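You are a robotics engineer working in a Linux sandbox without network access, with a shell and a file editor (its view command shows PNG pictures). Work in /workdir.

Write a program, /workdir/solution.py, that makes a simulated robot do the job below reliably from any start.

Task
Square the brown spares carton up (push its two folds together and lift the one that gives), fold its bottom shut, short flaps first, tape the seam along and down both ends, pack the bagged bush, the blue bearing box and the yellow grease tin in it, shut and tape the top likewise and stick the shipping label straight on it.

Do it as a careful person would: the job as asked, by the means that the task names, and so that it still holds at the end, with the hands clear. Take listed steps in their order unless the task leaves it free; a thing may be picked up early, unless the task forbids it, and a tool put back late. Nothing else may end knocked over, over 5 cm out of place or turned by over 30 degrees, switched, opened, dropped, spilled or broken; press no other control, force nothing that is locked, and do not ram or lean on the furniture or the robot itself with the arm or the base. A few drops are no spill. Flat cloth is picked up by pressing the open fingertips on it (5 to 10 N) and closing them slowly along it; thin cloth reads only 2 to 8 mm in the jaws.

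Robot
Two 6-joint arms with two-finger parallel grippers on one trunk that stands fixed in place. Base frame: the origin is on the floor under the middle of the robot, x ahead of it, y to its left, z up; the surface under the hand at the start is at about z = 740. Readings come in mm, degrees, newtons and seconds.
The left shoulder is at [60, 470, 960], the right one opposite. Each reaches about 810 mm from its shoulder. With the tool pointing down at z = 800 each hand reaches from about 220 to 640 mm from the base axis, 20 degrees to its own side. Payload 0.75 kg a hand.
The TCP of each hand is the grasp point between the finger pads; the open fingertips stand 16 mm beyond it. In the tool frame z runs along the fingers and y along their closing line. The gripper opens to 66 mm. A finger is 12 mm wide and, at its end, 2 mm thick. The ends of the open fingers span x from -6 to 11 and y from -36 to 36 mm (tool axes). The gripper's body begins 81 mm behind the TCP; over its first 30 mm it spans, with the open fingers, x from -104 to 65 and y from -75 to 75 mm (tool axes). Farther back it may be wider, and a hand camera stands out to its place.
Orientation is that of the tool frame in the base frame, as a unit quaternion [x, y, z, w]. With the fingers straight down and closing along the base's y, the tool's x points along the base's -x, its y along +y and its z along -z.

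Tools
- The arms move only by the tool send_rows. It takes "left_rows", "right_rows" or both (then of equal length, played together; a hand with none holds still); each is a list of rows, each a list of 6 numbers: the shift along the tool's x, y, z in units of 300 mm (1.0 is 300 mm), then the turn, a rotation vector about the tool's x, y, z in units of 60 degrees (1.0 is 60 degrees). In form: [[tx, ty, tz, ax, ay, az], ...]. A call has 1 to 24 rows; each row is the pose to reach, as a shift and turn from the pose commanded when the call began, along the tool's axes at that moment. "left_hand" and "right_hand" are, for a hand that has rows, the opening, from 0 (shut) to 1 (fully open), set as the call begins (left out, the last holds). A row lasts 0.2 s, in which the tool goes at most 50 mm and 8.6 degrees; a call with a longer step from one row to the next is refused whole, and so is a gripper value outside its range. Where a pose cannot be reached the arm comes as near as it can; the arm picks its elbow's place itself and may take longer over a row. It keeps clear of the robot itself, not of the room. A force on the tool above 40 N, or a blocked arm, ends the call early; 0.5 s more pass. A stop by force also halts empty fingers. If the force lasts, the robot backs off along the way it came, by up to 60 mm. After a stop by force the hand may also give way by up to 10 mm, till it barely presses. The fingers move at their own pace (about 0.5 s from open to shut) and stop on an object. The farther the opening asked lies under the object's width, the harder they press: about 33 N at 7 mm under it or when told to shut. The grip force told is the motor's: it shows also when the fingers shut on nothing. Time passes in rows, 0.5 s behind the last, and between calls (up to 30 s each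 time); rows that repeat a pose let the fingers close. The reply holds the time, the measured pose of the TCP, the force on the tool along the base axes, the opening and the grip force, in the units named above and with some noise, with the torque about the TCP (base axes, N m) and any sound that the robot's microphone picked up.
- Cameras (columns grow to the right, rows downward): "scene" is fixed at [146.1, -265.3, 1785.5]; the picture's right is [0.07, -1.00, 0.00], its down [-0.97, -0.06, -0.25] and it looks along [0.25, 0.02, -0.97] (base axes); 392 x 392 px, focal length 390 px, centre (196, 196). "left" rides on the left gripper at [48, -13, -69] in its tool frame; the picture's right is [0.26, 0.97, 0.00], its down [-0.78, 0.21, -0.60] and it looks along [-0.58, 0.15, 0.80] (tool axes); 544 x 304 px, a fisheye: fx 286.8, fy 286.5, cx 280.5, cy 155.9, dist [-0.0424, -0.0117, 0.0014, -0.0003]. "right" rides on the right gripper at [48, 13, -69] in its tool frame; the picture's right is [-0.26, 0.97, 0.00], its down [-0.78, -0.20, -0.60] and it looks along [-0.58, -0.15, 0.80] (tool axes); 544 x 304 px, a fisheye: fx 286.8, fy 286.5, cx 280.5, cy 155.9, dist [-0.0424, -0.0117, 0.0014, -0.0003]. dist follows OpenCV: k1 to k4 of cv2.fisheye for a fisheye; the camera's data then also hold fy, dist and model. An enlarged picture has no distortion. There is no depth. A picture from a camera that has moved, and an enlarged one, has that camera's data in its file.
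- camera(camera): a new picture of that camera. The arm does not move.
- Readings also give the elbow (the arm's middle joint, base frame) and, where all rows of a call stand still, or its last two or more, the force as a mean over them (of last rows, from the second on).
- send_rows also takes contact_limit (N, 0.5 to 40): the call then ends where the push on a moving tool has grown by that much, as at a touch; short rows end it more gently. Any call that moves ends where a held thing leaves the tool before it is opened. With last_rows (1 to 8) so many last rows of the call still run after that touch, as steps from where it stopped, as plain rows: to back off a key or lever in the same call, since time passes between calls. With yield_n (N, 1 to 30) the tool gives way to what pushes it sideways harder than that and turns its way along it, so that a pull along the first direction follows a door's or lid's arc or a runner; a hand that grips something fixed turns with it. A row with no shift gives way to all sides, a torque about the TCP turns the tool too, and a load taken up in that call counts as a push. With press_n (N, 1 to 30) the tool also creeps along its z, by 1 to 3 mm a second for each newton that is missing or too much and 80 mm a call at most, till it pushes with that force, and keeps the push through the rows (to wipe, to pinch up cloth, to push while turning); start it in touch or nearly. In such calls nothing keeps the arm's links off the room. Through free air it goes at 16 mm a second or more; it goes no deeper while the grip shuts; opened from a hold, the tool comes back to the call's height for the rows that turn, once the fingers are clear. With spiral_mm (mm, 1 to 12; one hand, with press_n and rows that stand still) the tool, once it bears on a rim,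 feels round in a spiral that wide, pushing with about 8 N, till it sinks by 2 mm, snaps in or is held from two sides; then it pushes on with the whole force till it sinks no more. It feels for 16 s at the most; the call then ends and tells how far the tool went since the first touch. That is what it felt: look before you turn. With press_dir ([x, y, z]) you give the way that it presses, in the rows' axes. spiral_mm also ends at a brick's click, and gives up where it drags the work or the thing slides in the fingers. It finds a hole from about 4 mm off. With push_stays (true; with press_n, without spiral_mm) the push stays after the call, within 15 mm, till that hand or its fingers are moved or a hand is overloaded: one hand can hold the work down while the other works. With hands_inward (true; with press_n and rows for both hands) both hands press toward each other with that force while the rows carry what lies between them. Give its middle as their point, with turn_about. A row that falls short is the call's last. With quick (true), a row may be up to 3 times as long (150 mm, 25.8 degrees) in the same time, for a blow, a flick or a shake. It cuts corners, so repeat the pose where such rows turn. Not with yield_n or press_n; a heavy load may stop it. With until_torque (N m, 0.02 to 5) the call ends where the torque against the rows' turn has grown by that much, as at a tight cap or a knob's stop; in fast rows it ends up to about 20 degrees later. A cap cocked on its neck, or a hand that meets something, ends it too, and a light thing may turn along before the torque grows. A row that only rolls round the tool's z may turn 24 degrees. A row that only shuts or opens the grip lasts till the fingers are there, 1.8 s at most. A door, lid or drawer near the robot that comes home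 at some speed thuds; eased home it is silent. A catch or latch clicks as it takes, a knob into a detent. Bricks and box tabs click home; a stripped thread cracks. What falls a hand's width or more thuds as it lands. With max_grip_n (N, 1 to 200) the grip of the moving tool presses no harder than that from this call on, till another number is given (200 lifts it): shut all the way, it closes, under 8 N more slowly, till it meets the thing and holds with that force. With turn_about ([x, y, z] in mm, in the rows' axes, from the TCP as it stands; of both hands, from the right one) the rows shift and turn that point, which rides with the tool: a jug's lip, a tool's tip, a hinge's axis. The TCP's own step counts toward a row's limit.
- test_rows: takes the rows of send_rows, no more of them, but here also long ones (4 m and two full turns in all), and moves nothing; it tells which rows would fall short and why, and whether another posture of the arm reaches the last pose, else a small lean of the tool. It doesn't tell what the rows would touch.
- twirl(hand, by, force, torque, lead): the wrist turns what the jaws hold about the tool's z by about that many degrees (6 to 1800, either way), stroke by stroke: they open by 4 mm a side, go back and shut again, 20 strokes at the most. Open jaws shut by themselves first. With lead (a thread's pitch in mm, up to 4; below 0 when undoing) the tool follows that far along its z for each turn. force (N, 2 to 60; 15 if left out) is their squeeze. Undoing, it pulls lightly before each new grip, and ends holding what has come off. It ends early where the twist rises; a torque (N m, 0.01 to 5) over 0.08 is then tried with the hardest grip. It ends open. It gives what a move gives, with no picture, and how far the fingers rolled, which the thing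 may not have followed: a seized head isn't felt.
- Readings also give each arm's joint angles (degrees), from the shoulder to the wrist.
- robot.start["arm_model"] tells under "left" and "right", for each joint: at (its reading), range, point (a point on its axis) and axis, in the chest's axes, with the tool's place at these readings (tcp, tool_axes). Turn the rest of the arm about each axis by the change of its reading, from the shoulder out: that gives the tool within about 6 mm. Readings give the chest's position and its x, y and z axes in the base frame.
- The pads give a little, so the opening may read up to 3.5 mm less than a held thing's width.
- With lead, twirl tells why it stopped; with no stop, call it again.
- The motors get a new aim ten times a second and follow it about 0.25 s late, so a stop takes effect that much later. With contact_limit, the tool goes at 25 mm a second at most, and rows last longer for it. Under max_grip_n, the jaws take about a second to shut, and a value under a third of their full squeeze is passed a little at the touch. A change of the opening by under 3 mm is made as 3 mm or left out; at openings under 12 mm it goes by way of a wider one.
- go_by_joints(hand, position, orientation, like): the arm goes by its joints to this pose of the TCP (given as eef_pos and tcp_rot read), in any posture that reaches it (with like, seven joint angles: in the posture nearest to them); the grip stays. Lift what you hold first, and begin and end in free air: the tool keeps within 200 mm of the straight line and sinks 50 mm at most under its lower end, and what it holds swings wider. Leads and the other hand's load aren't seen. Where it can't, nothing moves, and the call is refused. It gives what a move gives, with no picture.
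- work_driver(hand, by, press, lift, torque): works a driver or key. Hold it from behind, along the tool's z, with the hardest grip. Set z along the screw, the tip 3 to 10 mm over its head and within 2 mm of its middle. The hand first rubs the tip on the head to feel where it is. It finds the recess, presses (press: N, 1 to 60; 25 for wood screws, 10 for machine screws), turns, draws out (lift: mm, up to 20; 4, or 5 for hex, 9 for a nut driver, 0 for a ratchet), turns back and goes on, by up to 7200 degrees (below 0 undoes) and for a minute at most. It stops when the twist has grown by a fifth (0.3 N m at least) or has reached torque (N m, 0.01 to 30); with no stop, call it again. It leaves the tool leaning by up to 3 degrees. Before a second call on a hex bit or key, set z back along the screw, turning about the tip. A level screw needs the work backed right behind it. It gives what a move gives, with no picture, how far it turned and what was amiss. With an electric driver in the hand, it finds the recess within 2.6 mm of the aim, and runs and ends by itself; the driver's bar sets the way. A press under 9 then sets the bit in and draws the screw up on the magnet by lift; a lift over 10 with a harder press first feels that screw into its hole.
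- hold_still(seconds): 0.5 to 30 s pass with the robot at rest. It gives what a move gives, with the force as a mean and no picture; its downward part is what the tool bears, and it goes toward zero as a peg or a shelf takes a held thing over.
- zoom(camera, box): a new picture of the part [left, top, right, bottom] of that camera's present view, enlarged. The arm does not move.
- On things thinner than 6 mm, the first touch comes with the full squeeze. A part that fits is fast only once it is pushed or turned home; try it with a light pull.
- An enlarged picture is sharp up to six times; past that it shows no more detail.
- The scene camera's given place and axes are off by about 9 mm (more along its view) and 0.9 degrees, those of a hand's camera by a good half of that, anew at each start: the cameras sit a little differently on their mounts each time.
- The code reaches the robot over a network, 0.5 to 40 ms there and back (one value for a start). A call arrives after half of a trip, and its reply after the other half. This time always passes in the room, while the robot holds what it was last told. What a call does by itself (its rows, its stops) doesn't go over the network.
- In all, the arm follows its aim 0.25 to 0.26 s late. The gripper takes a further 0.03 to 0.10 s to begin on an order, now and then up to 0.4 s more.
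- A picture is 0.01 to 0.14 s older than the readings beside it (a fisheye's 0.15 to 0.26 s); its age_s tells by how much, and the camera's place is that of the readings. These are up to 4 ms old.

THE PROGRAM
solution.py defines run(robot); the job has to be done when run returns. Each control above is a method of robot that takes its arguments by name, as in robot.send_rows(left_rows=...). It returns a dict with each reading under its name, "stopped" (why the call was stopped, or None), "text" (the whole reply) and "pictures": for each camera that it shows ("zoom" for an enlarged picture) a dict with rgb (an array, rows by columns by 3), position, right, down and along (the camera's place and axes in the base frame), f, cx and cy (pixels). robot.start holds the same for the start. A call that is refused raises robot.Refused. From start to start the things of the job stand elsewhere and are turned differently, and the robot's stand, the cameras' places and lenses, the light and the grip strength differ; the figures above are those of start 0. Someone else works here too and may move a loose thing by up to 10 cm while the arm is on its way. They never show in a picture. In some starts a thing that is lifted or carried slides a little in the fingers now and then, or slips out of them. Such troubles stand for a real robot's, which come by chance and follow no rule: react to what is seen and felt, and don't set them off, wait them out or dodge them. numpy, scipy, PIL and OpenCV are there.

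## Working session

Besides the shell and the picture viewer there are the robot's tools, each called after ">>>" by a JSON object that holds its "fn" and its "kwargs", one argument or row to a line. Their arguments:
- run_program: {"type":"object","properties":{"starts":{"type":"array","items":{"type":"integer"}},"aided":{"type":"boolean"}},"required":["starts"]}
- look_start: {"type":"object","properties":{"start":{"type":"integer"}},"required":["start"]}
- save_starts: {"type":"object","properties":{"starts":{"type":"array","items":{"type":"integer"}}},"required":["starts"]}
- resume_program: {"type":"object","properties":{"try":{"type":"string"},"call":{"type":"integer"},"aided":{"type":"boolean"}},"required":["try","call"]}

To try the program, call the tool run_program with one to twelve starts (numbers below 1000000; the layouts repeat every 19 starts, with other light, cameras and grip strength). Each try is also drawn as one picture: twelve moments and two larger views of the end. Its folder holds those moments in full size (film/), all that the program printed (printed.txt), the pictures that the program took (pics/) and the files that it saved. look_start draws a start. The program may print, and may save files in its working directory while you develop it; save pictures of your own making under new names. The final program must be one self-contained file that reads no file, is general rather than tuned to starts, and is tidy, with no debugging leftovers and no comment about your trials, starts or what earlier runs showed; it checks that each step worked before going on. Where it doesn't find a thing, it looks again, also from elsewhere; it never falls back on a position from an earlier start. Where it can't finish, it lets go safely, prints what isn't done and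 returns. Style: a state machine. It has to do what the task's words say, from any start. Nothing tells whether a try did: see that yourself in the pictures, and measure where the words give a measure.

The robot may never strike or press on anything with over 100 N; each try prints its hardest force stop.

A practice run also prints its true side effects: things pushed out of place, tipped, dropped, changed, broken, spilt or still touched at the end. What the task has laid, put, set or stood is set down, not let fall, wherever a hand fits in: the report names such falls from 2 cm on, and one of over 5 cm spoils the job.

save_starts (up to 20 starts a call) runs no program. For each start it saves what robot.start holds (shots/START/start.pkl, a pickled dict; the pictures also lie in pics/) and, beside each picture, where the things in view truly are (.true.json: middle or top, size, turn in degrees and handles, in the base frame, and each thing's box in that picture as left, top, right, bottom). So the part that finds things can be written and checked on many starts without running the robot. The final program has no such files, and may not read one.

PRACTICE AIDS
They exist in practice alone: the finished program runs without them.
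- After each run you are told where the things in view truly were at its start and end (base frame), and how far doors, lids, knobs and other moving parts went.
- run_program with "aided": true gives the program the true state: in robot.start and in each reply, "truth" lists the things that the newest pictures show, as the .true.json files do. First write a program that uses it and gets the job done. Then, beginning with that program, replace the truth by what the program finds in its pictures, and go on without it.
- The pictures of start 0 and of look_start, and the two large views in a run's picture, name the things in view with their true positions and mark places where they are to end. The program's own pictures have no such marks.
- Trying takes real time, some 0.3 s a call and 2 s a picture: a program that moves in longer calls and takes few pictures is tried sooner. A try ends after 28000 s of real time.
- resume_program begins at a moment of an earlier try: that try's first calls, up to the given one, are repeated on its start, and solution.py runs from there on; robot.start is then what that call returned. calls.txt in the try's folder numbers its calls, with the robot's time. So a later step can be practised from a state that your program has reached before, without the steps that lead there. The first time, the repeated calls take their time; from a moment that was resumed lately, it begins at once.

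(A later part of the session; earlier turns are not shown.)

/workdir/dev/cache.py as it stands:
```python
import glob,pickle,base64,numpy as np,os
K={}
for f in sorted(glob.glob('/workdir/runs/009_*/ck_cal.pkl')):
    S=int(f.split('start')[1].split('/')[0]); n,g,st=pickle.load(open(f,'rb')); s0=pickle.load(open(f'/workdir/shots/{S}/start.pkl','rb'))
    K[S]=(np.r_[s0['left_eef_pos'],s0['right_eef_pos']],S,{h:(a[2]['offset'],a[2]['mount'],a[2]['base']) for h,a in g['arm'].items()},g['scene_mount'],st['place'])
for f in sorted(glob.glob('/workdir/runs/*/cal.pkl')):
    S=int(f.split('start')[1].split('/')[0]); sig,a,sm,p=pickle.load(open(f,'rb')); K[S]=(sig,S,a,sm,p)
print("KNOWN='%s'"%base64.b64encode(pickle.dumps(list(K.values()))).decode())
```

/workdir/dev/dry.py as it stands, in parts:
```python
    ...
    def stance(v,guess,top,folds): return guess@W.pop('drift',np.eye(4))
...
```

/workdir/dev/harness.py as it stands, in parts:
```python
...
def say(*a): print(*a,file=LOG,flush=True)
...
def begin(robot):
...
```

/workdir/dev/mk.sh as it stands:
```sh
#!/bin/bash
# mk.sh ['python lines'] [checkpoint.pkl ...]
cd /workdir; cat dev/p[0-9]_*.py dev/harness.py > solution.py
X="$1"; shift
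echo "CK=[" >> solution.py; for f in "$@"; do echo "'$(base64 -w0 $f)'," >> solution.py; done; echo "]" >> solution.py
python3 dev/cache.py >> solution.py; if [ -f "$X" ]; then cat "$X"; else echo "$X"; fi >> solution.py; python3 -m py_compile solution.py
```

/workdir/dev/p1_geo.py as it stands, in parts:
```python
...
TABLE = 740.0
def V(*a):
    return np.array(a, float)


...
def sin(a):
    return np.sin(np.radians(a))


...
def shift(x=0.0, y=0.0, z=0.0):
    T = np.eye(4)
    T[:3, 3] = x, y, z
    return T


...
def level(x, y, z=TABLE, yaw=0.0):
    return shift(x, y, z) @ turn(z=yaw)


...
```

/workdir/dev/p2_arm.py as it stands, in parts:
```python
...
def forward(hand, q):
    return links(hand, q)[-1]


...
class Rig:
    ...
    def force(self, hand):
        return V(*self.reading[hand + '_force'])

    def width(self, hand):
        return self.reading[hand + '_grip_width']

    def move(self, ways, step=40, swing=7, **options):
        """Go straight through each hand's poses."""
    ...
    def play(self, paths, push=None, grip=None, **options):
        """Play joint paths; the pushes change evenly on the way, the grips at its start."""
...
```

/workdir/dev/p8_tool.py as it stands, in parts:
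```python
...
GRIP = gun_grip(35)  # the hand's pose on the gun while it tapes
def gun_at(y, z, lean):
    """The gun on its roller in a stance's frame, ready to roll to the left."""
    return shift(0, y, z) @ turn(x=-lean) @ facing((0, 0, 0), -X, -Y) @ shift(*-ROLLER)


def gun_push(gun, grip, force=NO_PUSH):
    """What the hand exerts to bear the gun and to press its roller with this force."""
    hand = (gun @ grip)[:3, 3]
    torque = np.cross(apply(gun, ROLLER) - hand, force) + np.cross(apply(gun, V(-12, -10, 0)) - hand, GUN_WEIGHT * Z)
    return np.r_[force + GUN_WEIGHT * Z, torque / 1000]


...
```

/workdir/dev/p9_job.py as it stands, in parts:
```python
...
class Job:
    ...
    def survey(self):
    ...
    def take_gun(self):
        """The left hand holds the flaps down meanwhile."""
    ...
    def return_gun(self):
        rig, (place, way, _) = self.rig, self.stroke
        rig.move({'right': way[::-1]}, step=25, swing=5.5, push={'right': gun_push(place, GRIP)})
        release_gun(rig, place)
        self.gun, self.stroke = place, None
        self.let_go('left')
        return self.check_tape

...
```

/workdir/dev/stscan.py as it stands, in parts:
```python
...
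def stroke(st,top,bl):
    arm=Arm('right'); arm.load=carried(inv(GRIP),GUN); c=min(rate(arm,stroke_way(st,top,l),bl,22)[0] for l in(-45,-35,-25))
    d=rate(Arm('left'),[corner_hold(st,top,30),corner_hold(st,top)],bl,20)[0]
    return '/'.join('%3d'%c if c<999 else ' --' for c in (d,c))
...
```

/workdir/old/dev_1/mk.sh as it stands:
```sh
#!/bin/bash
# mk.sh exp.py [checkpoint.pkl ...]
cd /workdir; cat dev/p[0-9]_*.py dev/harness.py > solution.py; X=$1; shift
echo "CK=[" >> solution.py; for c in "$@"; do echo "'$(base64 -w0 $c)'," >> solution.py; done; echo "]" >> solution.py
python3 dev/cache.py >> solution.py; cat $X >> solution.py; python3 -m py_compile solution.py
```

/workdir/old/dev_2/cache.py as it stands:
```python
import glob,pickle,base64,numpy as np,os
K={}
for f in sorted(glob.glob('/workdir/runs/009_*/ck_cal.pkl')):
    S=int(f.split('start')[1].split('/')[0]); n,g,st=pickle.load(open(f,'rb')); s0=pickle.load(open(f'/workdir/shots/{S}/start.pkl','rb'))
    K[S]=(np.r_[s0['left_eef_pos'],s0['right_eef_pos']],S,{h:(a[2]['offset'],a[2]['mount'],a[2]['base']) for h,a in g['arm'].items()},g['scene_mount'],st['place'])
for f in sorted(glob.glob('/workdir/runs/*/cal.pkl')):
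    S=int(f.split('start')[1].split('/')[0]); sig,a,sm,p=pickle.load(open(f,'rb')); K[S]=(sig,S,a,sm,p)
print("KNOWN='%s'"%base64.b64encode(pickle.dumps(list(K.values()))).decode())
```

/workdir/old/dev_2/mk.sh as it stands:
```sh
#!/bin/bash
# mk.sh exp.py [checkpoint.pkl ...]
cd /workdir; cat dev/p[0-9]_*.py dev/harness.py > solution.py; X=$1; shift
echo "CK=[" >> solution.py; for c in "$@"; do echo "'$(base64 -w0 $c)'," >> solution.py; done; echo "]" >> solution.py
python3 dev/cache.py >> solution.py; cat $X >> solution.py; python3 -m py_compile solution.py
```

```bash
cd /workdir; cat dev/p3_see.py dev/p6_find.py
```

```text
# ---------------------------------------------------------------- pictures

LENS = {hand: facing(V(47.8, 12.8 * s, -69.4), V(-0.578, -0.153 * s, 0.802), V(-0.775, -0.206 * s, -0.597))
        for hand, s in SIGN.items()}
SIGHT = {hand: unit(LENS[hand][:3, 2] + V(0.25, 0, 0.1)) for hand in HANDS}  # where the fingers hide least


def remount(on_tool, mount):
    return shift(*(on_tool[:3, 3] + mount[:3])) @ turn(*mount[3:]) @ shift(*-on_tool[:3, 3]) @ on_tool


def opened(mask, size=3):
    return cv2.morphologyEx(mask.astype(np.uint8), cv2.MORPH_OPEN, np.ones((size, size), np.uint8)) > 0


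def grown(mask, size):
    return cv2.dilate(mask.astype(np.uint8), np.ones((size, size), np.uint8)) > 0


def crossings(score, where, most):
    """Some of the sub-pixel places at which the score changes its sign."""
    found = []
    for axis in (0, 1):
        after = np.roll(score, -1, axis)
        hit = where & (score * after < 0)
        hit[-1, :] = hit[:, -1] = False
        y, x = np.nonzero(hit)
        t = score[hit] / (score[hit] - after[hit])
        found.append(np.c_[x + t * axis, y + t * (1 - axis)] + 0.5)
    return np.random.default_rng(0).permutation(np.vstack(found))[:most]


def tint(rgb):
    """Factors for red, green and blue that make the green mat in this picture grey."""
    image = cv2.blur(rgb.astype(np.float32), (3, 3)).reshape(-1, 3) + 2
    red, _, blue = np.log(image / image[:, 1:2]).T
    mat = (red < -0.17) & (red > -0.55) & (blue < -0.05) & (blue > -0.45) & (image[:, 1] > 45)
    return np.exp(-V(np.median(red[mat]), 0, np.median(blue[mat]))) if mat.sum() > 500 else V(1.38, 1, 1.23)


# least and most red, least and most blue (as logs of their ratio to green), least brightness; all against the mat
COLOURS = {'mat': (-0.16, 0.13, -0.2, 0.16, 0.25), 'card': (0.4, 0.78, -0.4, 0.0, 0.3), 'tape': (0.56, 0.98, -1.9, -0.4, 0.25),
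           'red': (1.0, 3, -0.4, 0.5, 0.1), 'yellow': (0.2, 0.56, -4, -0.35, 1.0), 'blue': (-1.5, 0.2, 0.42, 2, 0.2),
           'pale': (0.16, 0.45, 0.04, 0.33, 0.8), 'white': (0.16, 0.45, 0.0, 0.33, 1.2)}


class View:
    """A picture with its camera."""

    def __init__(self, data, balance=1.0):
        self.rgb, self.balance = data['rgb'], balance
        self.pose = shift(*data['position'])
        self.pose[:3, :3] = Rotation.from_matrix(np.column_stack([data[k] for k in ('right', 'down', 'along')])).as_matrix()
        self.f = V(data['f'], data.get('fy', data['f']))
        self.centre = V(data['cx'], data['cy'])
        self.dist = data.get('dist')

    def bend(self, angle):
        return 1 + sum(k * angle ** (2 * i + 2) for i, k in enumerate(self.dist))

    def project(self, points):
        p = apply(inv(self.pose), points)
        r = norm(p[..., :2], axis=-1, keepdims=True) + 1e-9
        angle = np.minimum(np.arctan2(r, p[..., 2:]), 1.4)
        return self.centre + self.f * p[..., :2] / r * (np.tan(angle) if self.dist is None else angle * self.bend(angle))

    def rays(self, pixels):
        """Unit directions of pixels in the camera's own axes."""
        xy = (np.asarray(pixels, float) - self.centre) / self.f
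        r = norm(xy, axis=-1, keepdims=True) + 1e-9
        angle = np.arctan(r)
        if self.dist is not None:
            for _ in range(9):
                angle = r / self.bend(np.minimum(angle, 1.4))
        return np.concatenate([xy / r * np.sin(angle), np.cos(angle)], -1)

    @cached_property
    def image(self):
        return (cv2.GaussianBlur(self.rgb.astype(np.float32), (0, 0), 0.7) + 2) * self.balance

    @cached_property
    def masks(self):
        level = self.image[..., 1]
        red, blue = np.log(self.image[..., 0] / level), np.log(self.image[..., 2] / level)
        hues = {name: (red > c[0]) & (red < c[1]) & (blue > c[2]) & (blue < c[3]) for name, c in COLOURS.items()}
        table = (hues['mat'] | hues['card']) & (level > 30)
        usual = np.median(level[table]) if table.mean() > 0.03 else 110
        masks = {name: hue & (level > COLOURS[name][4] * usual) for name, hue in hues.items()}
        return dict(masks, bright=(level > 0.6 * usual) & ~masks['mat'] & ~masks['card'])

    def mask(self, *colours):
        return np.any([self.masks[name] for name in colours], axis=0)

    def at(self, points, *colours):
        """How much the picture has these colours where the points appear; without colours, whether they appear."""
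        u = (self.project(points) - 0.5).reshape(-1, 2)
        mask = self.mask(*colours) if colours else self.rgb.max(2) > 3
        return ndimage.map_coordinates(mask.astype(np.float32), u.T[::-1], order=1).reshape(np.shape(points)[:-1])

    def outline(self, colours, ground=(), most=300):
        """Rays to the places where these colours meet those of the ground, or any other."""
        thing = opened(self.mask(*colours))
        ground = opened(self.mask(*ground)) if ground else ~ndimage.binary_fill_holes(thing)
        thing, ground = (cv2.GaussianBlur(mask.astype(np.float32), (0, 0), 1.5) for mask in (thing, ground))
        return self.rays(crossings(thing - ground, (thing > 0.08) & (ground > 0.08), most))

    def card_outline(self, most=400):
        """Rays to the places where card meets the mat."""
        near = grown(opened(self.mask('card')), 7) & grown(opened(self.mask('mat')), 7)
        return self.rays(crossings(self.image[..., 0] - 1.33 * self.image[..., 1], near, most))

    def misses(self, rays, pose, quads):
        """Pixels by which each ray misses the outline of the quads at this pose."""
        return outside(rays, apply(inv(self.pose) @ pose, quads)) * self.f[0]


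def grid(frame, length, width, step):
    """Points in rows and columns on the frame's xy plane."""
    x, y = np.mgrid[-length / 2:length / 2 + 1e-6:step, -width / 2:width / 2 + 1e-6:step]
    return apply(frame, np.dstack([x, y, 0 * x]))


def patches(mask):
    """The mask's connected parts, the largest first."""
    labels, count = ndimage.label(mask)
    return [labels == i + 1 for i in np.argsort(-np.bincount(labels.ravel())[1:])[:8]]


def rectangle(points):
    """Middle, size and turn (within 45 degrees) of the least rectangle round points in a plane."""
    middle, size, yaw = cv2.minAreaRect(points[:, :2].astype(np.float32))
    return V(*middle), V(*size)[::1 if abs(wrap(yaw, 180)) <= 45 else -1], wrap(yaw, 90)


def outside(rays, quads):
    """Angle by which each ray from the origin misses the union of the quads; below 0 inside."""
    normals = np.cross(quads, np.roll(quads, -1, 1))
    normals /= norm(normals, axis=2, keepdims=True) + 1e-12
    middle = quads.mean(1)
    middle /= norm(middle, axis=1, keepdims=True)
    normals *= -np.sign(np.einsum('qed,qd->qe', normals, middle))[..., None]
    by_edges = (rays @ normals.reshape(-1, 3).T).reshape(len(rays), len(quads), 4).max(2)
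    spread = np.arccos(np.einsum('qed,qd->qe', quads / norm(quads, axis=2, keepdims=True), middle).min(1).clip(-1, 1))
    return np.maximum(by_edges, np.arccos((rays @ middle.T).clip(-1, 1)) - spread).min(1)


def slopes(function, x, step=1e-3):
    value = function(x)
    return value, np.column_stack([(function(x + d) - value) / step for d in step * np.eye(len(x))])


def robust_fit(misses, spread, widest=16.0):
    """Parameters of about this spread that make most misses (px) vanish; their covariance; the share that fits."""
    x, spread = np.zeros(len(spread)), np.asarray(spread, float)
    for scale in np.geomspace(widest, 0.5, 6):
        for _ in range(6):
            e, J = slopes(lambda v: misses(v * spread), x)
            weight = 60 / max(len(e), 1) / (scale ** 2 + e ** 2)
            H = J.T @ (J * weight[:, None]) + np.eye(len(x))
            change = np.linalg.solve(H, J.T @ (weight * e) + x)
            x = x - change
            if np.abs(J @ change).max(initial=0) < 0.15 * scale:
                break
    return x * spread, inv(H) * np.outer(spread, spread), np.sum(np.abs(e) < 1.2) / max(len(e), 1)


# ---------------------------------------------------------------- the carton's shape

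LENGTH, WIDTH, CARD, FLAP = 240.0, 170.0, 3.7, 86.0
HALF_HEIGHT = (46.8, 50.8)  # of the short and of the long walls
END, BACK = LENGTH / 2 + CARD, WIDTH / 2 + CARD  # from the middle to the outer face of a short and of a long wall
OPEN_END, SHUT_END = HALF_HEIGHT[1] + FLAP, HALF_HEIGHT[1] + CARD  # from the middle to an open and to a shut end


def panels(angle=90.0, top=(0, 0, 0, 0), bottom=(0, 0, 0, 0)):
    """Both faces of all walls and flaps: x runs along the seam, z to the top; sides left, back, right, front."""
    across = WIDTH * V(-cos(angle), sin(angle), 0)
    corners = [X * LENGTH / 2 * i + across / 2 * j for i, j in ((1, -1), (1, 1), (-1, 1), (-1, -1))]
    quads = []
    for side in range(4):
        a, b = corners[side], corners[(side + 1) % 4]
        along = unit(b - a)
        out, up = V(along[1], -along[0], 0), Z * HALF_HEIGHT[side % 2]
        for face in (0, CARD):
            quads.append(np.array([a - up, b - up, b + up, a + up]) + out * face)
            for end, fold in ((1, top[side]), (-1, bottom[side])):
                hinge = end * up + out * CARD / 2 + (out * cos(fold) + end * Z * sin(fold)) * (face - CARD / 2)
                p, q, reach = a + 3 * along + hinge, b - 3 * along + hinge, FLAP * (end * Z * cos(fold) - out * sin(fold))
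                quads.append([p, q, q + reach, p + reach])
    return np.array(quads)


def lying(x, y, yaw, angle):
    """Pose of the carton that lies on its front wall, whose middle is at x, y; yaw is the way to its top."""
    return shift(x, y, TABLE + CARD) @ turn(z=yaw) @ facing((0, 0, 0), X, Z) @ shift(*V(-cos(angle), sin(angle), 0) * WIDTH / 2)


def box_faces(low, high):
    """The six faces of a box between two corners."""
    corners = V(*itertools.product(*zip(low, high)))
    return corners[[[0, 1, 3, 2], [4, 5, 7, 6], [0, 1, 5, 4], [2, 3, 7, 6], [0, 2, 6, 4], [1, 3, 7, 5]]]


def drum_faces(radius, low, high):
    """Faces that cover an upright cylinder: overlapping strips across its ends, and its sides."""
    strips = [apply(turn(z=a), box_faces((-radius, -radius * 0.134, low), (radius, radius * 0.134, high))[[0, 1, 4, 5]])
              for a in range(0, 180, 15)]
    return np.vstack(strips)


# ---------------------------------------------------------------- finding things
# A stance is a pose on the table under the standing carton's middle: x across the seam, y along it to the left.
# The pose of a thing to pack lies under its middle, the label's in its middle with x away from the robot.
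# The gun's lies in its roll's middle: x runs to the roller's end, z is up while it lies on the table.

BOX, TIN, BUSH = 'blue bearing box', 'yellow grease tin', 'bagged bush'
ITEMS = {BUSH: (42, 40), BOX: (52, 22), TIN: (50, 30)}  # width, height
LABEL, FEEDER_HEIGHT = V(114, 76), 75.0
GUN_LEVEL = TABLE + 29
GUN_HUB, GUN_ROLL = drum_faces(35.8, 23.4, 24.2), drum_faces(53.1, -24, 24.6)
GUN_RED = np.vstack([GUN_HUB, box_faces((-189, -37.5, -14), (-61.3, -16.5, 13.5))])  # hub and handle
ROOM = shift(450, -250, 0), 760, 1400  # where the table may be: middle, length, width


def share_in(values, inner, outer, step):
    """For each place of a grid, the mean of the values in a ring round it."""
    reach = int(outer / step)
    distance = np.hypot(*np.mgrid[-reach:reach + 1, -reach:reach + 1]) * step
    ring = (distance >= inner) & (distance <= outer)
    return cv2.filter2D(values, -1, ring / ring.sum(), borderType=cv2.BORDER_CONSTANT)


def find_table(views):
    """The table's outline, from the mat that these pictures show."""
    points = grid(shift(z=TABLE) @ ROOM[0], *ROOM[1:], 8)
    mat = opened(np.any([view.at(points, 'mat') > 0.5 for view in views], axis=0))
    mat &= patches(grown(mat, 7))[0]
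    return cv2.convexHull(points[mat][:, :2].astype(np.float32))[:, 0].astype(float)


def inside(outline, points):
    """How far each point lies inside a convex outline."""
    along = np.roll(outline, -1, 0) - outline
    inward = np.c_[-along[:, 1], along[:, 0]] / norm(along, axis=1, keepdims=True)
    return (np.asarray(points)[..., :2] @ inward.T - (outline * inward).sum(1)).min(-1)


def find_leaflet(view, label):
    """The foot of the white leaflet behind the carton, as points from right to left."""
    points = grid(level(700, -300), 440, 800, 5)
    white = opened(view.at(points, 'white', 'pale') > 0.5, 5) & (norm(view.project(points) - view.project(label[:3, 3]), axis=2) > 36)
    large = np.any([part for part in patches(white) if part.sum() > 500] + [white & False], axis=0)
    strips = [points[large & (np.abs(points[..., 1] - y) < 30)] for y in range(-660, 60, 60)]
    return [V(strip[:, 0].min(), y) for strip, y in zip(strips, range(-660, 60, 60)) if len(strip)]


def leaflet_blocks(foot):
    """The leaflet that leans back from this foot line, as an obstacle."""
    if len(foot) < 2:
        return []
    foot = np.array(foot)
    front = foot[foot[:, 0] < foot[:, 0].min() + 45]
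    yaw = np.clip(-bearing([1, np.polyfit(front[:, 1], front[:, 0], 1)[0]]), -15, 15) if len(front) > 3 else 0
    frame = level(front[:, 0].mean(), front[:, 1].mean(), TABLE, yaw)
    return [block(frame @ turn(y=20) @ shift(40, 0, 140), 100, max(np.ptp(front[:, 1]) + 100, 520), 300)]


def spot_item(view, name, points, allowed=True, ground='mat'):
    """The place in a grid (3 mm apart) that looks most like the thing; None if none does."""
    def share(inner, outer, *colours):
        return share_in(view.at(points, *colours), inner, outer, 3)

    sight = points.mean((0, 1)) - view.pose[:3, 3]
    radius, slant = ITEMS[name][0] / 2, min(ITEMS[name][1] / 2 * norm(sight[:2]) / abs(sight[2]), 30)
    ring = radius + 9 + 0.7 * slant, radius + 20 + 0.7 * slant
    if name == BUSH:
        like = (share(0, radius, 'pale') > 0.3) & (share(0, 45, 'blue', 'yellow') < 0.02) & (share(*ring, 'pale') < 0.2)
    else:
        like = share(0, radius, 'blue' if name == BOX else 'yellow') > 0.15
    score = share(0, radius, 'bright', 'blue') * (like & allowed & (share(*ring, ground) > (0.5 if name == BUSH else 0.25)))
    best = points.reshape(-1, 3)[score.argmax()]
    near = (score > score.max() - 0.1) & (norm(points - best, axis=2) < radius + 2 * slant)
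    return points[near].mean(0) if score.max() > 0.45 else None


def find_item(view, name, table, near=None):
    width, height = ITEMS[name]
    area = (shift(z=TABLE) @ ROOM[0], *ROOM[1:]) if near is None else (level(*near[:2, 3]), 330, 330)
    points = grid(shift(z=height / 2) @ area[0], *area[1:], 3)
    spot = spot_item(view, name, points, inside(table, points) > 15)
    if spot is None:
        return None
    half, rays = width / 2, view.outline(['bright', 'blue'], ['mat'], 3000)
    towards = apply(inv(view.pose), spot)
    rays = rays[norm(np.cross(rays, towards), axis=1) < half + 22][:150]
    shape = box_faces((-half, -half, 0), (half, half, height)) if name == BOX else drum_faces(half, 0, height)
    if len(rays) < 20:
        return level(*spot[:2])
    fits = []
    for yaw in (0, 30, 60) if name == BOX else (0,):
        change, _, share = robust_fit(lambda v: view.misses(rays, level(*spot[:2] + v[:2], TABLE, yaw + v[2]), shape) - v[3],
                                      (6, 6, 20 if name == BOX else 0.01, 1))
        fits.append((share, level(*spot[:2] + change[:2], TABLE, yaw + change[2])))
    share, pose = max(fits, key=lambda fit: fit[0])
    return pose if share > 0.35 else level(*spot[:2])


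def find_gun(view, table):
    points = grid(shift(z=GUN_LEVEL + 25) @ ROOM[0], *ROOM[1:], 4)
    score = share_in(view.at(points, 'red'), 0, 34, 4) * (inside(table, points) > 0)
    score *= share_in(view.at(points, 'tape', 'yellow', 'card'), 39, 51, 4) > 0.25
    if score.max() < 0.5:
        return None
    hub = points.reshape(-1, 3)[score.argmax(), :2]
    handle = grid(shift(-120, -27, 5), 110, 16, 4)
    share, yaw = max((view.at(apply(level(*hub, GUN_LEVEL, yaw), handle), 'red').mean(), yaw) for yaw in range(-180, 180, 3))
    if share < 0.4:
        return None
    rays = view.outline(['red'], ['mat', 'tape', 'yellow'], 200)
    change, _, share = robust_fit(lambda v: view.misses(rays, level(*hub + v[:2], GUN_LEVEL, yaw + v[2]), GUN_RED) - v[3], (8, 8, 5, 0.7))
    return level(*hub + change[:2], GUN_LEVEL, yaw + change[2]) if share > 0.4 else None


def gun_in_hand(view, tool, grip):
    """The hand's pose on the gun, from the hub and the roll that its camera shows; None if they are not near."""
    parts = []
    for rays, shape in ((view.outline(['red'], most=3000), GUN_HUB), (view.outline(['tape', 'card'], ['mat', 'pale'], 3000), GUN_ROLL)):
        parts.append((rays[np.abs(view.misses(rays, tool @ inv(grip), shape)) < 50][:100], shape))
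    if len(parts[0][0]) < 50:
        return None
    change, _, share = robust_fit(lambda v: np.concatenate([view.misses(rays, tool @ small(v) @ inv(grip), shape) for rays, shape in parts]),
                                  (4, 1.5, 3, 1, 8, 1.5), 30)
    return grip @ inv(small(change)) if share > 0.4 else None


def find_label(view, frame, length, width):
    """The label, where it lies in the xy plane of the frame."""
    for step in (3, 1):
        points = grid(np.eye(4), length, width, step)
        white = ndimage.binary_fill_holes(opened(grown(view.at(apply(frame, points), 'white') > 0.4, 3), 1))
        found = [rectangle(points[part]) for part in patches(opened(white, 24 // step))]
        found = [(middle, yaw + 90 * (size[0] < size[1])) for middle, size, yaw in found
                 if np.abs(np.sort(size)[::-1] - 2 * step - LABEL).max() < 6 + 3 * step]
        if not found:
            return None
        frame, length, width = frame @ level(*found[0][0], 0, wrap(found[0][1], 180)), 160, 120
    return frame


def find_tube(view, place, angles):
    """x, y, yaw and corner angle of the carton that lies near this place; None if it is not seen."""
    rays, fits = view.card_outline(), []
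    for angle in angles:
        guess = V(*place[:3], angle)
        change, _, share = robust_fit(lambda v: view.misses(rays, lying(*guess + v), panels(angle + v[3])), (25, 25, 6, 15), 30)
        fits.append((share, guess + change))
    share, found = max(fits, key=lambda fit: fit[0])
    return found if share > 0.55 and len(rays) > 100 else None


def find_stance(view, guess, top, folds):
    """The stance of the carton that stands near the guess with its upper flaps at about these folds, or None."""
    lower = (0 if top > 150 else 90,) * 4
    rays, loose = view.card_outline(), np.where(np.less(folds, 45), 6, 0.01)

    def fit(start):
        def misses(v):
            body = start @ level(*v[:2], top - CARD - HALF_HEIGHT[1], 90 + v[2])
            return view.misses(rays, body, panels(90 + v[3], folds + v[4:], lower))
        change, _, share = robust_fit(misses, (25, 25, 10, 3, *loose), 30)
        return share, start @ level(*change[:2], 0, change[2])

    if len(rays) < 100:
        return None
    share, stance = fit(guess)
    if share < 0.7:
        share, stance = max([(share, stance)] + [fit(guess @ level(70 * cos(a), 70 * sin(a), 0, yaw))
                                                 for a in range(0, 360, 60) for yaw in (-15, 15)], key=lambda entry: entry[0])
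    say('   STANCE', stance[:2, 3], round(heading(stance), 1), 'share %.2f' % share, len(rays))  # DEV
    return stance if share > 0.5 else None


def taped(view, frame, length):
    """The share of a line along the frame's x axis that the picture shows under tape."""
    return np.mean(view.at(grid(frame, length, 24, 4), 'tape').mean(1) > 0.5)
```

```bash
cd /workdir; for r in 030 033 036 038 042 045 048; do echo "--- $r"; grep -nE "^\s+(go|self\.go|roll|wall)\(|st\.go|\.go\(" runs/${r}_start13/solution.py | cut -c1-200 | head -24; done | head -120
```

```text
--- 030
--- 033
--- 036
1087:    t.go([(-186,25,5)],step=25); both('a'); save(g,'gun',dict(S=S,G=G,H=H)); say([t for t in g.robot.fresh if 'gun' in t['name']])
1088:    t.go([(-160,-55,5)],step=15); t.go([(-137,-55,5)],step=5); t.go([(-135.7,-55,5)]*3,(2.5,0))
1089:    t.go([(-135.7,-3,5)],(2.5,0))
1090:    t.go([(-123.7-12*cos(a),-3+15*sin(a),8) for a in (30,60,90)],(1,-1)); both('b')
1091:    t.go([(-110,12,10)],(0,-6))
1092:    t.go([(-60,12,15),(10,12,15)],(0,-8)); both('c'); save(g,'mid',dict(S=S,G=G,H=H))
--- 038
--- 042
1109:    t.go([(60,12,25),(110,12,40)],(0,-6)); both('c')
1110:    t.go([(124,12,45)],(0,-4))
1111:    t.go([(123.7+12*sin(a),12*cos(a),45) for a in (30,60,90)],(-1.5,-1)); both('d')
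1112:    t.go([(135.7,-55,45)],(-2.5,0)); both('e'); save(g,'wall',dict(S=S,G=G,H=H))
1116:    t.go([about(37)],(-2.5,0)); both('f')
1117:    t.go([about(30),about(22)],(-3,0)); both('g')
1118:    t.go([about(15),about(8)],(-3,0)); both('h')
1119:    p=about(8); t.go([(p[0]+25,p[1],8)],(0,0)); both('i')
--- 045
1104:    t.go([(170,-55,45)],(0,0)); both('a')
1106:        t.go([(150,z0,L)],(0,0),step=5); t.go([(137,z0,L)],(0,0),step=4); t.go([(135.7,z0,L)]*2,(-F,0)); t.go([(135.7,z1,L)],(-F,0),step=4); inhand(g,H)
1107:        t.go([(150,z1,L)],(0,0)); t.go([(175,z1,45)],(0,0),step=5); both(n)
--- 048
1101:        t.go([p]*2,(s*push,0)); f=-s*(twist(t)-free)/lever; say('     felt %.1f push %.1f'%(f,push))
1133:    t.go([(-160,-62,5)],step=15); t.go([(-141,-62,5)],step=5); felt(5)
1135:        t.go([(-135.7,z,5)],(F,0),step=4); felt(5)
1137:    t.go([(-135.7,3,5)],(5,0),step=4); t.go([(-131,14,6),(-124+dy,19,8),(-115+dy,19,10)],(0,0),step=4)
1138:    t.go([(-115+dy,14,10)]*3,(0,-8),step=4); dz=roller()[2]-12
1139:    t.go([(-60,12+dz,15),(10,12+dz,18)],(0,-8))
1143:    t.go([(60,12+dz,30),(105,12+dz,50)],(0,-7)); t.go([(123,12+dz,57)],(0,-6),step=4)
1144:    t.go([(123.7+12*sin(a),12*cos(a)+dz-4,62) for a in (30,60,90)],(-4,-1),step=3)
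1145:    t.go([(135.7,-10,62)],(-6,0),step=3); felt(62)
1147:        t.go([(135.7,z,62)],(-F,0),step=4); felt(62)
1149:    t.go([(150,-62,55)],(0,0),step=5); t.go([(160,-55,25)],(0,0),step=5); keep(g.see('left'),'al')
1150:    t.go([(165,-45,10)],(0,0),step=5); keep(g.see('left'),'bl')
1151:    t.go([(175,20,10)],(0,0),step=8); keep(g.see('left'),'cl')
1152:    t.go([(150,70,10),(0,80,10)],(0,0),step=20); keep(g.see('left'),'dl')
```

```bash
cd /workdir; sed -n '1098,1112p' runs/045_start13/solution.py | cut -c1-220; for r in 046 047 049 050 051; do echo "--- $r"; tail -32 runs/${r}_start13/solution.py | grep -E "go\(|for " | cut -c1-200 | tail -9; done
```

```text
]
KNOWN='gASVPwsAAAAAAABdlCgojBZudW1weS5fY29yZS5tdWx0aWFycmF5lIwMX3JlY29uc3RydWN0lJOUjAVudW1weZSMB25kYXJyYXmUk5RLAIWUQwFilIeUUpQoSwFLBoWUaASMBWR0eXBllJOUjAJmOJSJiIeUUpQoSwOMATyUTk5OSv////9K/////0sAdJRiiUMwAAAAAADQdUBmZmZmZ
def main(g,st):
    S,G,H=st['S'],st['G'],st['H']; top=191.3; t=Tape(g,S,top,H)
    def both(n): keep(g.see('left'),n+'l'); pic(g,n+'s',(290,-70,900),220)
    g.stay(['left'],3,push={'left':-16*Z})
    t.go([(170,-55,45)],(0,0)); both('a')
    for n,L,F,z0,z1 in (('b',45,5,-10,-45),('c',60,2.5,-10,-45),('d',60,5,-10,-45)):
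        t.go([(150,z0,L)],(0,0),step=5); t.go([(137,z0,L)],(0,0),step=4); t.go([(135.7,z0,L)]*2,(-F,0)); t.go([(135.7,z1,L)],(-F,0),step=4); inhand(g,H)
        t.go([(150,z1,L)],(0,0)); t.go([(175,z1,45)],(0,0),step=5); both(n)
--- 046
    for cam in ('scene','right','left'):
        t=[t for t in g.robot.fresh if 'gun' in t['name']]
    for _ in range(4):
        t.go([p]*2,(s*push,0)); f=-s*(twist(t)-free)/lever; say('     felt %.1f push %.1f'%(f,push))
    for n,F in (('a',2.1),('b',2.7),('c',3.3),('d',4.0)):
        t.go([(-160,-55,5)],step=15); t.go([(-141,-55,5)],step=5); free=twist(t)
        for z in (-30,-8):
            t.go([(-135.7,z,5)],(push,0),step=5); say('     felt %.1f'%(-(twist(t)-free)/lever))
        t.go([(-150,-8,5)],(0,0)); t.go([(-150,50,5)],(0,0),step=12); keep(zoomat(g,'left',apply(S,V(0,-135,top+20)),200),n+'l'); inhand(g,H)
--- 047
    for _ in range(4):
        t.go([p]*2,(s*push,0)); f=-s*(twist(t)-free)/lever; say('     felt %.1f push %.1f'%(f,push))
    turns=[shift(*upright[:3,3])@turn(z=swing*t)@shift(*-upright[:3,3])@upright for t in (1,2/3,1/3,0)]
    o,_,q=choose(g.arm['right'],make,[(a,e) for a in (0,30,180,210) for e in (0,20,40)],B+GB); travel(g,'right',make(*o)[0],q,B+GB+[carton_block(S,top)]); g.grip({'right':66},2)
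--- 049
    for _ in range(4):
        t.go([(135.7+dy,-14,L)]*2,(-push,0),step=3); f=felt(L)
    for z in (-35,-62):
        t.go([(135.7+dy,z,L)],(-push,0),step=4); felt(L)
    t.go([(138+dy,-60,37),(142+dy,-55,22)],(-3,0),step=4); t.go([(160,-55,45),(175,-55,55)],(0,0),step=5); see('a')
    t.go([(165,-20,45)],(0,0),step=5); see('b')
    t.go([(165,10,40)],(0,0),step=5); see('c')
    t.go([(165,50,30)],(0,0),step=5); see('d')
    o,_,q=choose(g.arm['left'],make,[(a,e) for a in (0,30,180,210) for e in (0,-20,-40)],B+GB); travel(g,'left',make(*o)[0],q,B+GB+[carton_block(S,top)]); g.grip({'left':66},2)
--- 050
    t.go([(-115+dy,14,10)]*3,(0,-8)); dz=t.roller()[2]-12
    t.go([(-60,12+dz,15),(10,12+dz,18)],(0,-8),8)
    t.go([(60,12+dz,30),(105,12+dz,50)],(0,-7),8); t.go([(123+dy,12+dz,57)],(0,-6))
    t.go([(142+dy,8,L),(142+dy,-14,L)]); say('free',t.felt(1))
    t.go([(138+dy,-60,37),(142+dy,-55,22)],(-3,0)); t.go([(160,-55,45),(175,-55,55)],step=5); see('a')
    t.go([(165,-20,45)],step=5); see('b')
    t.go([(165,10,40)],step=5); see('c')
    t.go([(165,50,30)],step=5); see('d')
    o,_,q=choose(g.arm['left'],make,[(a,e) for a in (0,30,180,210) for e in (0,-20,-40)],B+GB); travel(g,'left',make(*o)[0],q,B+GB+[carton_block(S,top)]); g.grip({'left':66},2)
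--- 051
    for h in HANDS: travel(g,h,PARK[h],g.arm[h].solve(PARK[h],V(0,0,90,0,90,0)),B+GB+[carton_block(S2,191)])
    for name in ('yellow grease tin','blue bearing box','bagged bush'):
        others=Bf+GB+[item_block(n,p) for n,p in things.items() if n!=name]+open_carton(S,191)
        pic(g,'c_'+name[:3]); S=stance(g,S); say('  ',[(n[:4],apply(inv(S),g.robot.truth[n]['centre']),g.robot.truth[n].get('tilt')) for n in things if n in g.robot.truth],S[:3,3],bearing(S[:2,0]))
```

```bash
cd /workdir; cat > tmp/x2.py <<'E'
PICS=False
def run(robot):
    job,name=begin(robot); g=job.rig; arm=g.arm['right']
    job.survey()
    job.stance=level(370,-185,TABLE,30); job.top=109.; job.folds[:]=90
    try:
        job.take_gun()
        G=job.stance@gun_at(100,job.top+90,30)
        g.move({'right':[job.stance@gun_at(0,job.top+90,15)@GRIP,G@GRIP]},step=25,swing=5,push={'right':gun_push(G,GRIP)})
        safe=arm.goal.copy(); say('safe',safe,g.width('right'))
        for q2,q3 in ((50,56),(54,50),(57,44),(60,38),(64,30),(68,20)):
            q=V(88,q2,q3,-73,87,45); G=shift(*arm.base)@forward('right',q+arm.offset)@inv(GRIP); push={'right':gun_push(G,GRIP)}
            try:
                g.play({'right':np.linspace(arm.goal,q,10)[1:]},push=push)
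                a=arm.read.copy(); F0=g.force('right')
                g.play({'right':np.linspace(q,q-V(0,5,0,0,0,0),4)[1:]},push=push)
                say('r',round(306*sin(q2+11.2)+300*sin(q2+q3)),(q2,q3),'down err %.1f'%(a[1]-q2),'up err %.1f'%(arm.read[1]-q2+5),'F',F0,g.force('right'),'w',g.width('right'))
                if arm.read[1]-q2+5>3: break
            except Trouble as t:
                say('T',(q2,q3),t,arm.read); break
        g.play({'right':np.linspace(arm.goal,arm.read+V(0,0,14,0,-20,0),6)[1:]},push=push)
        g.play({'right':np.linspace(arm.goal,safe,14)[1:]},push=push)
        g.move({'right':[job.stance@gun_at(0,job.top+90,15)@GRIP,job.stroke[1][-1]]},step=25,swing=5)
        say('w',g.width('right'))
        job.return_gun()
    except Trouble as t: say('TROUBLE',t,g.width('right'))
E
dev/mk.sh tmp/x2.py
```

```text
(no output)
```

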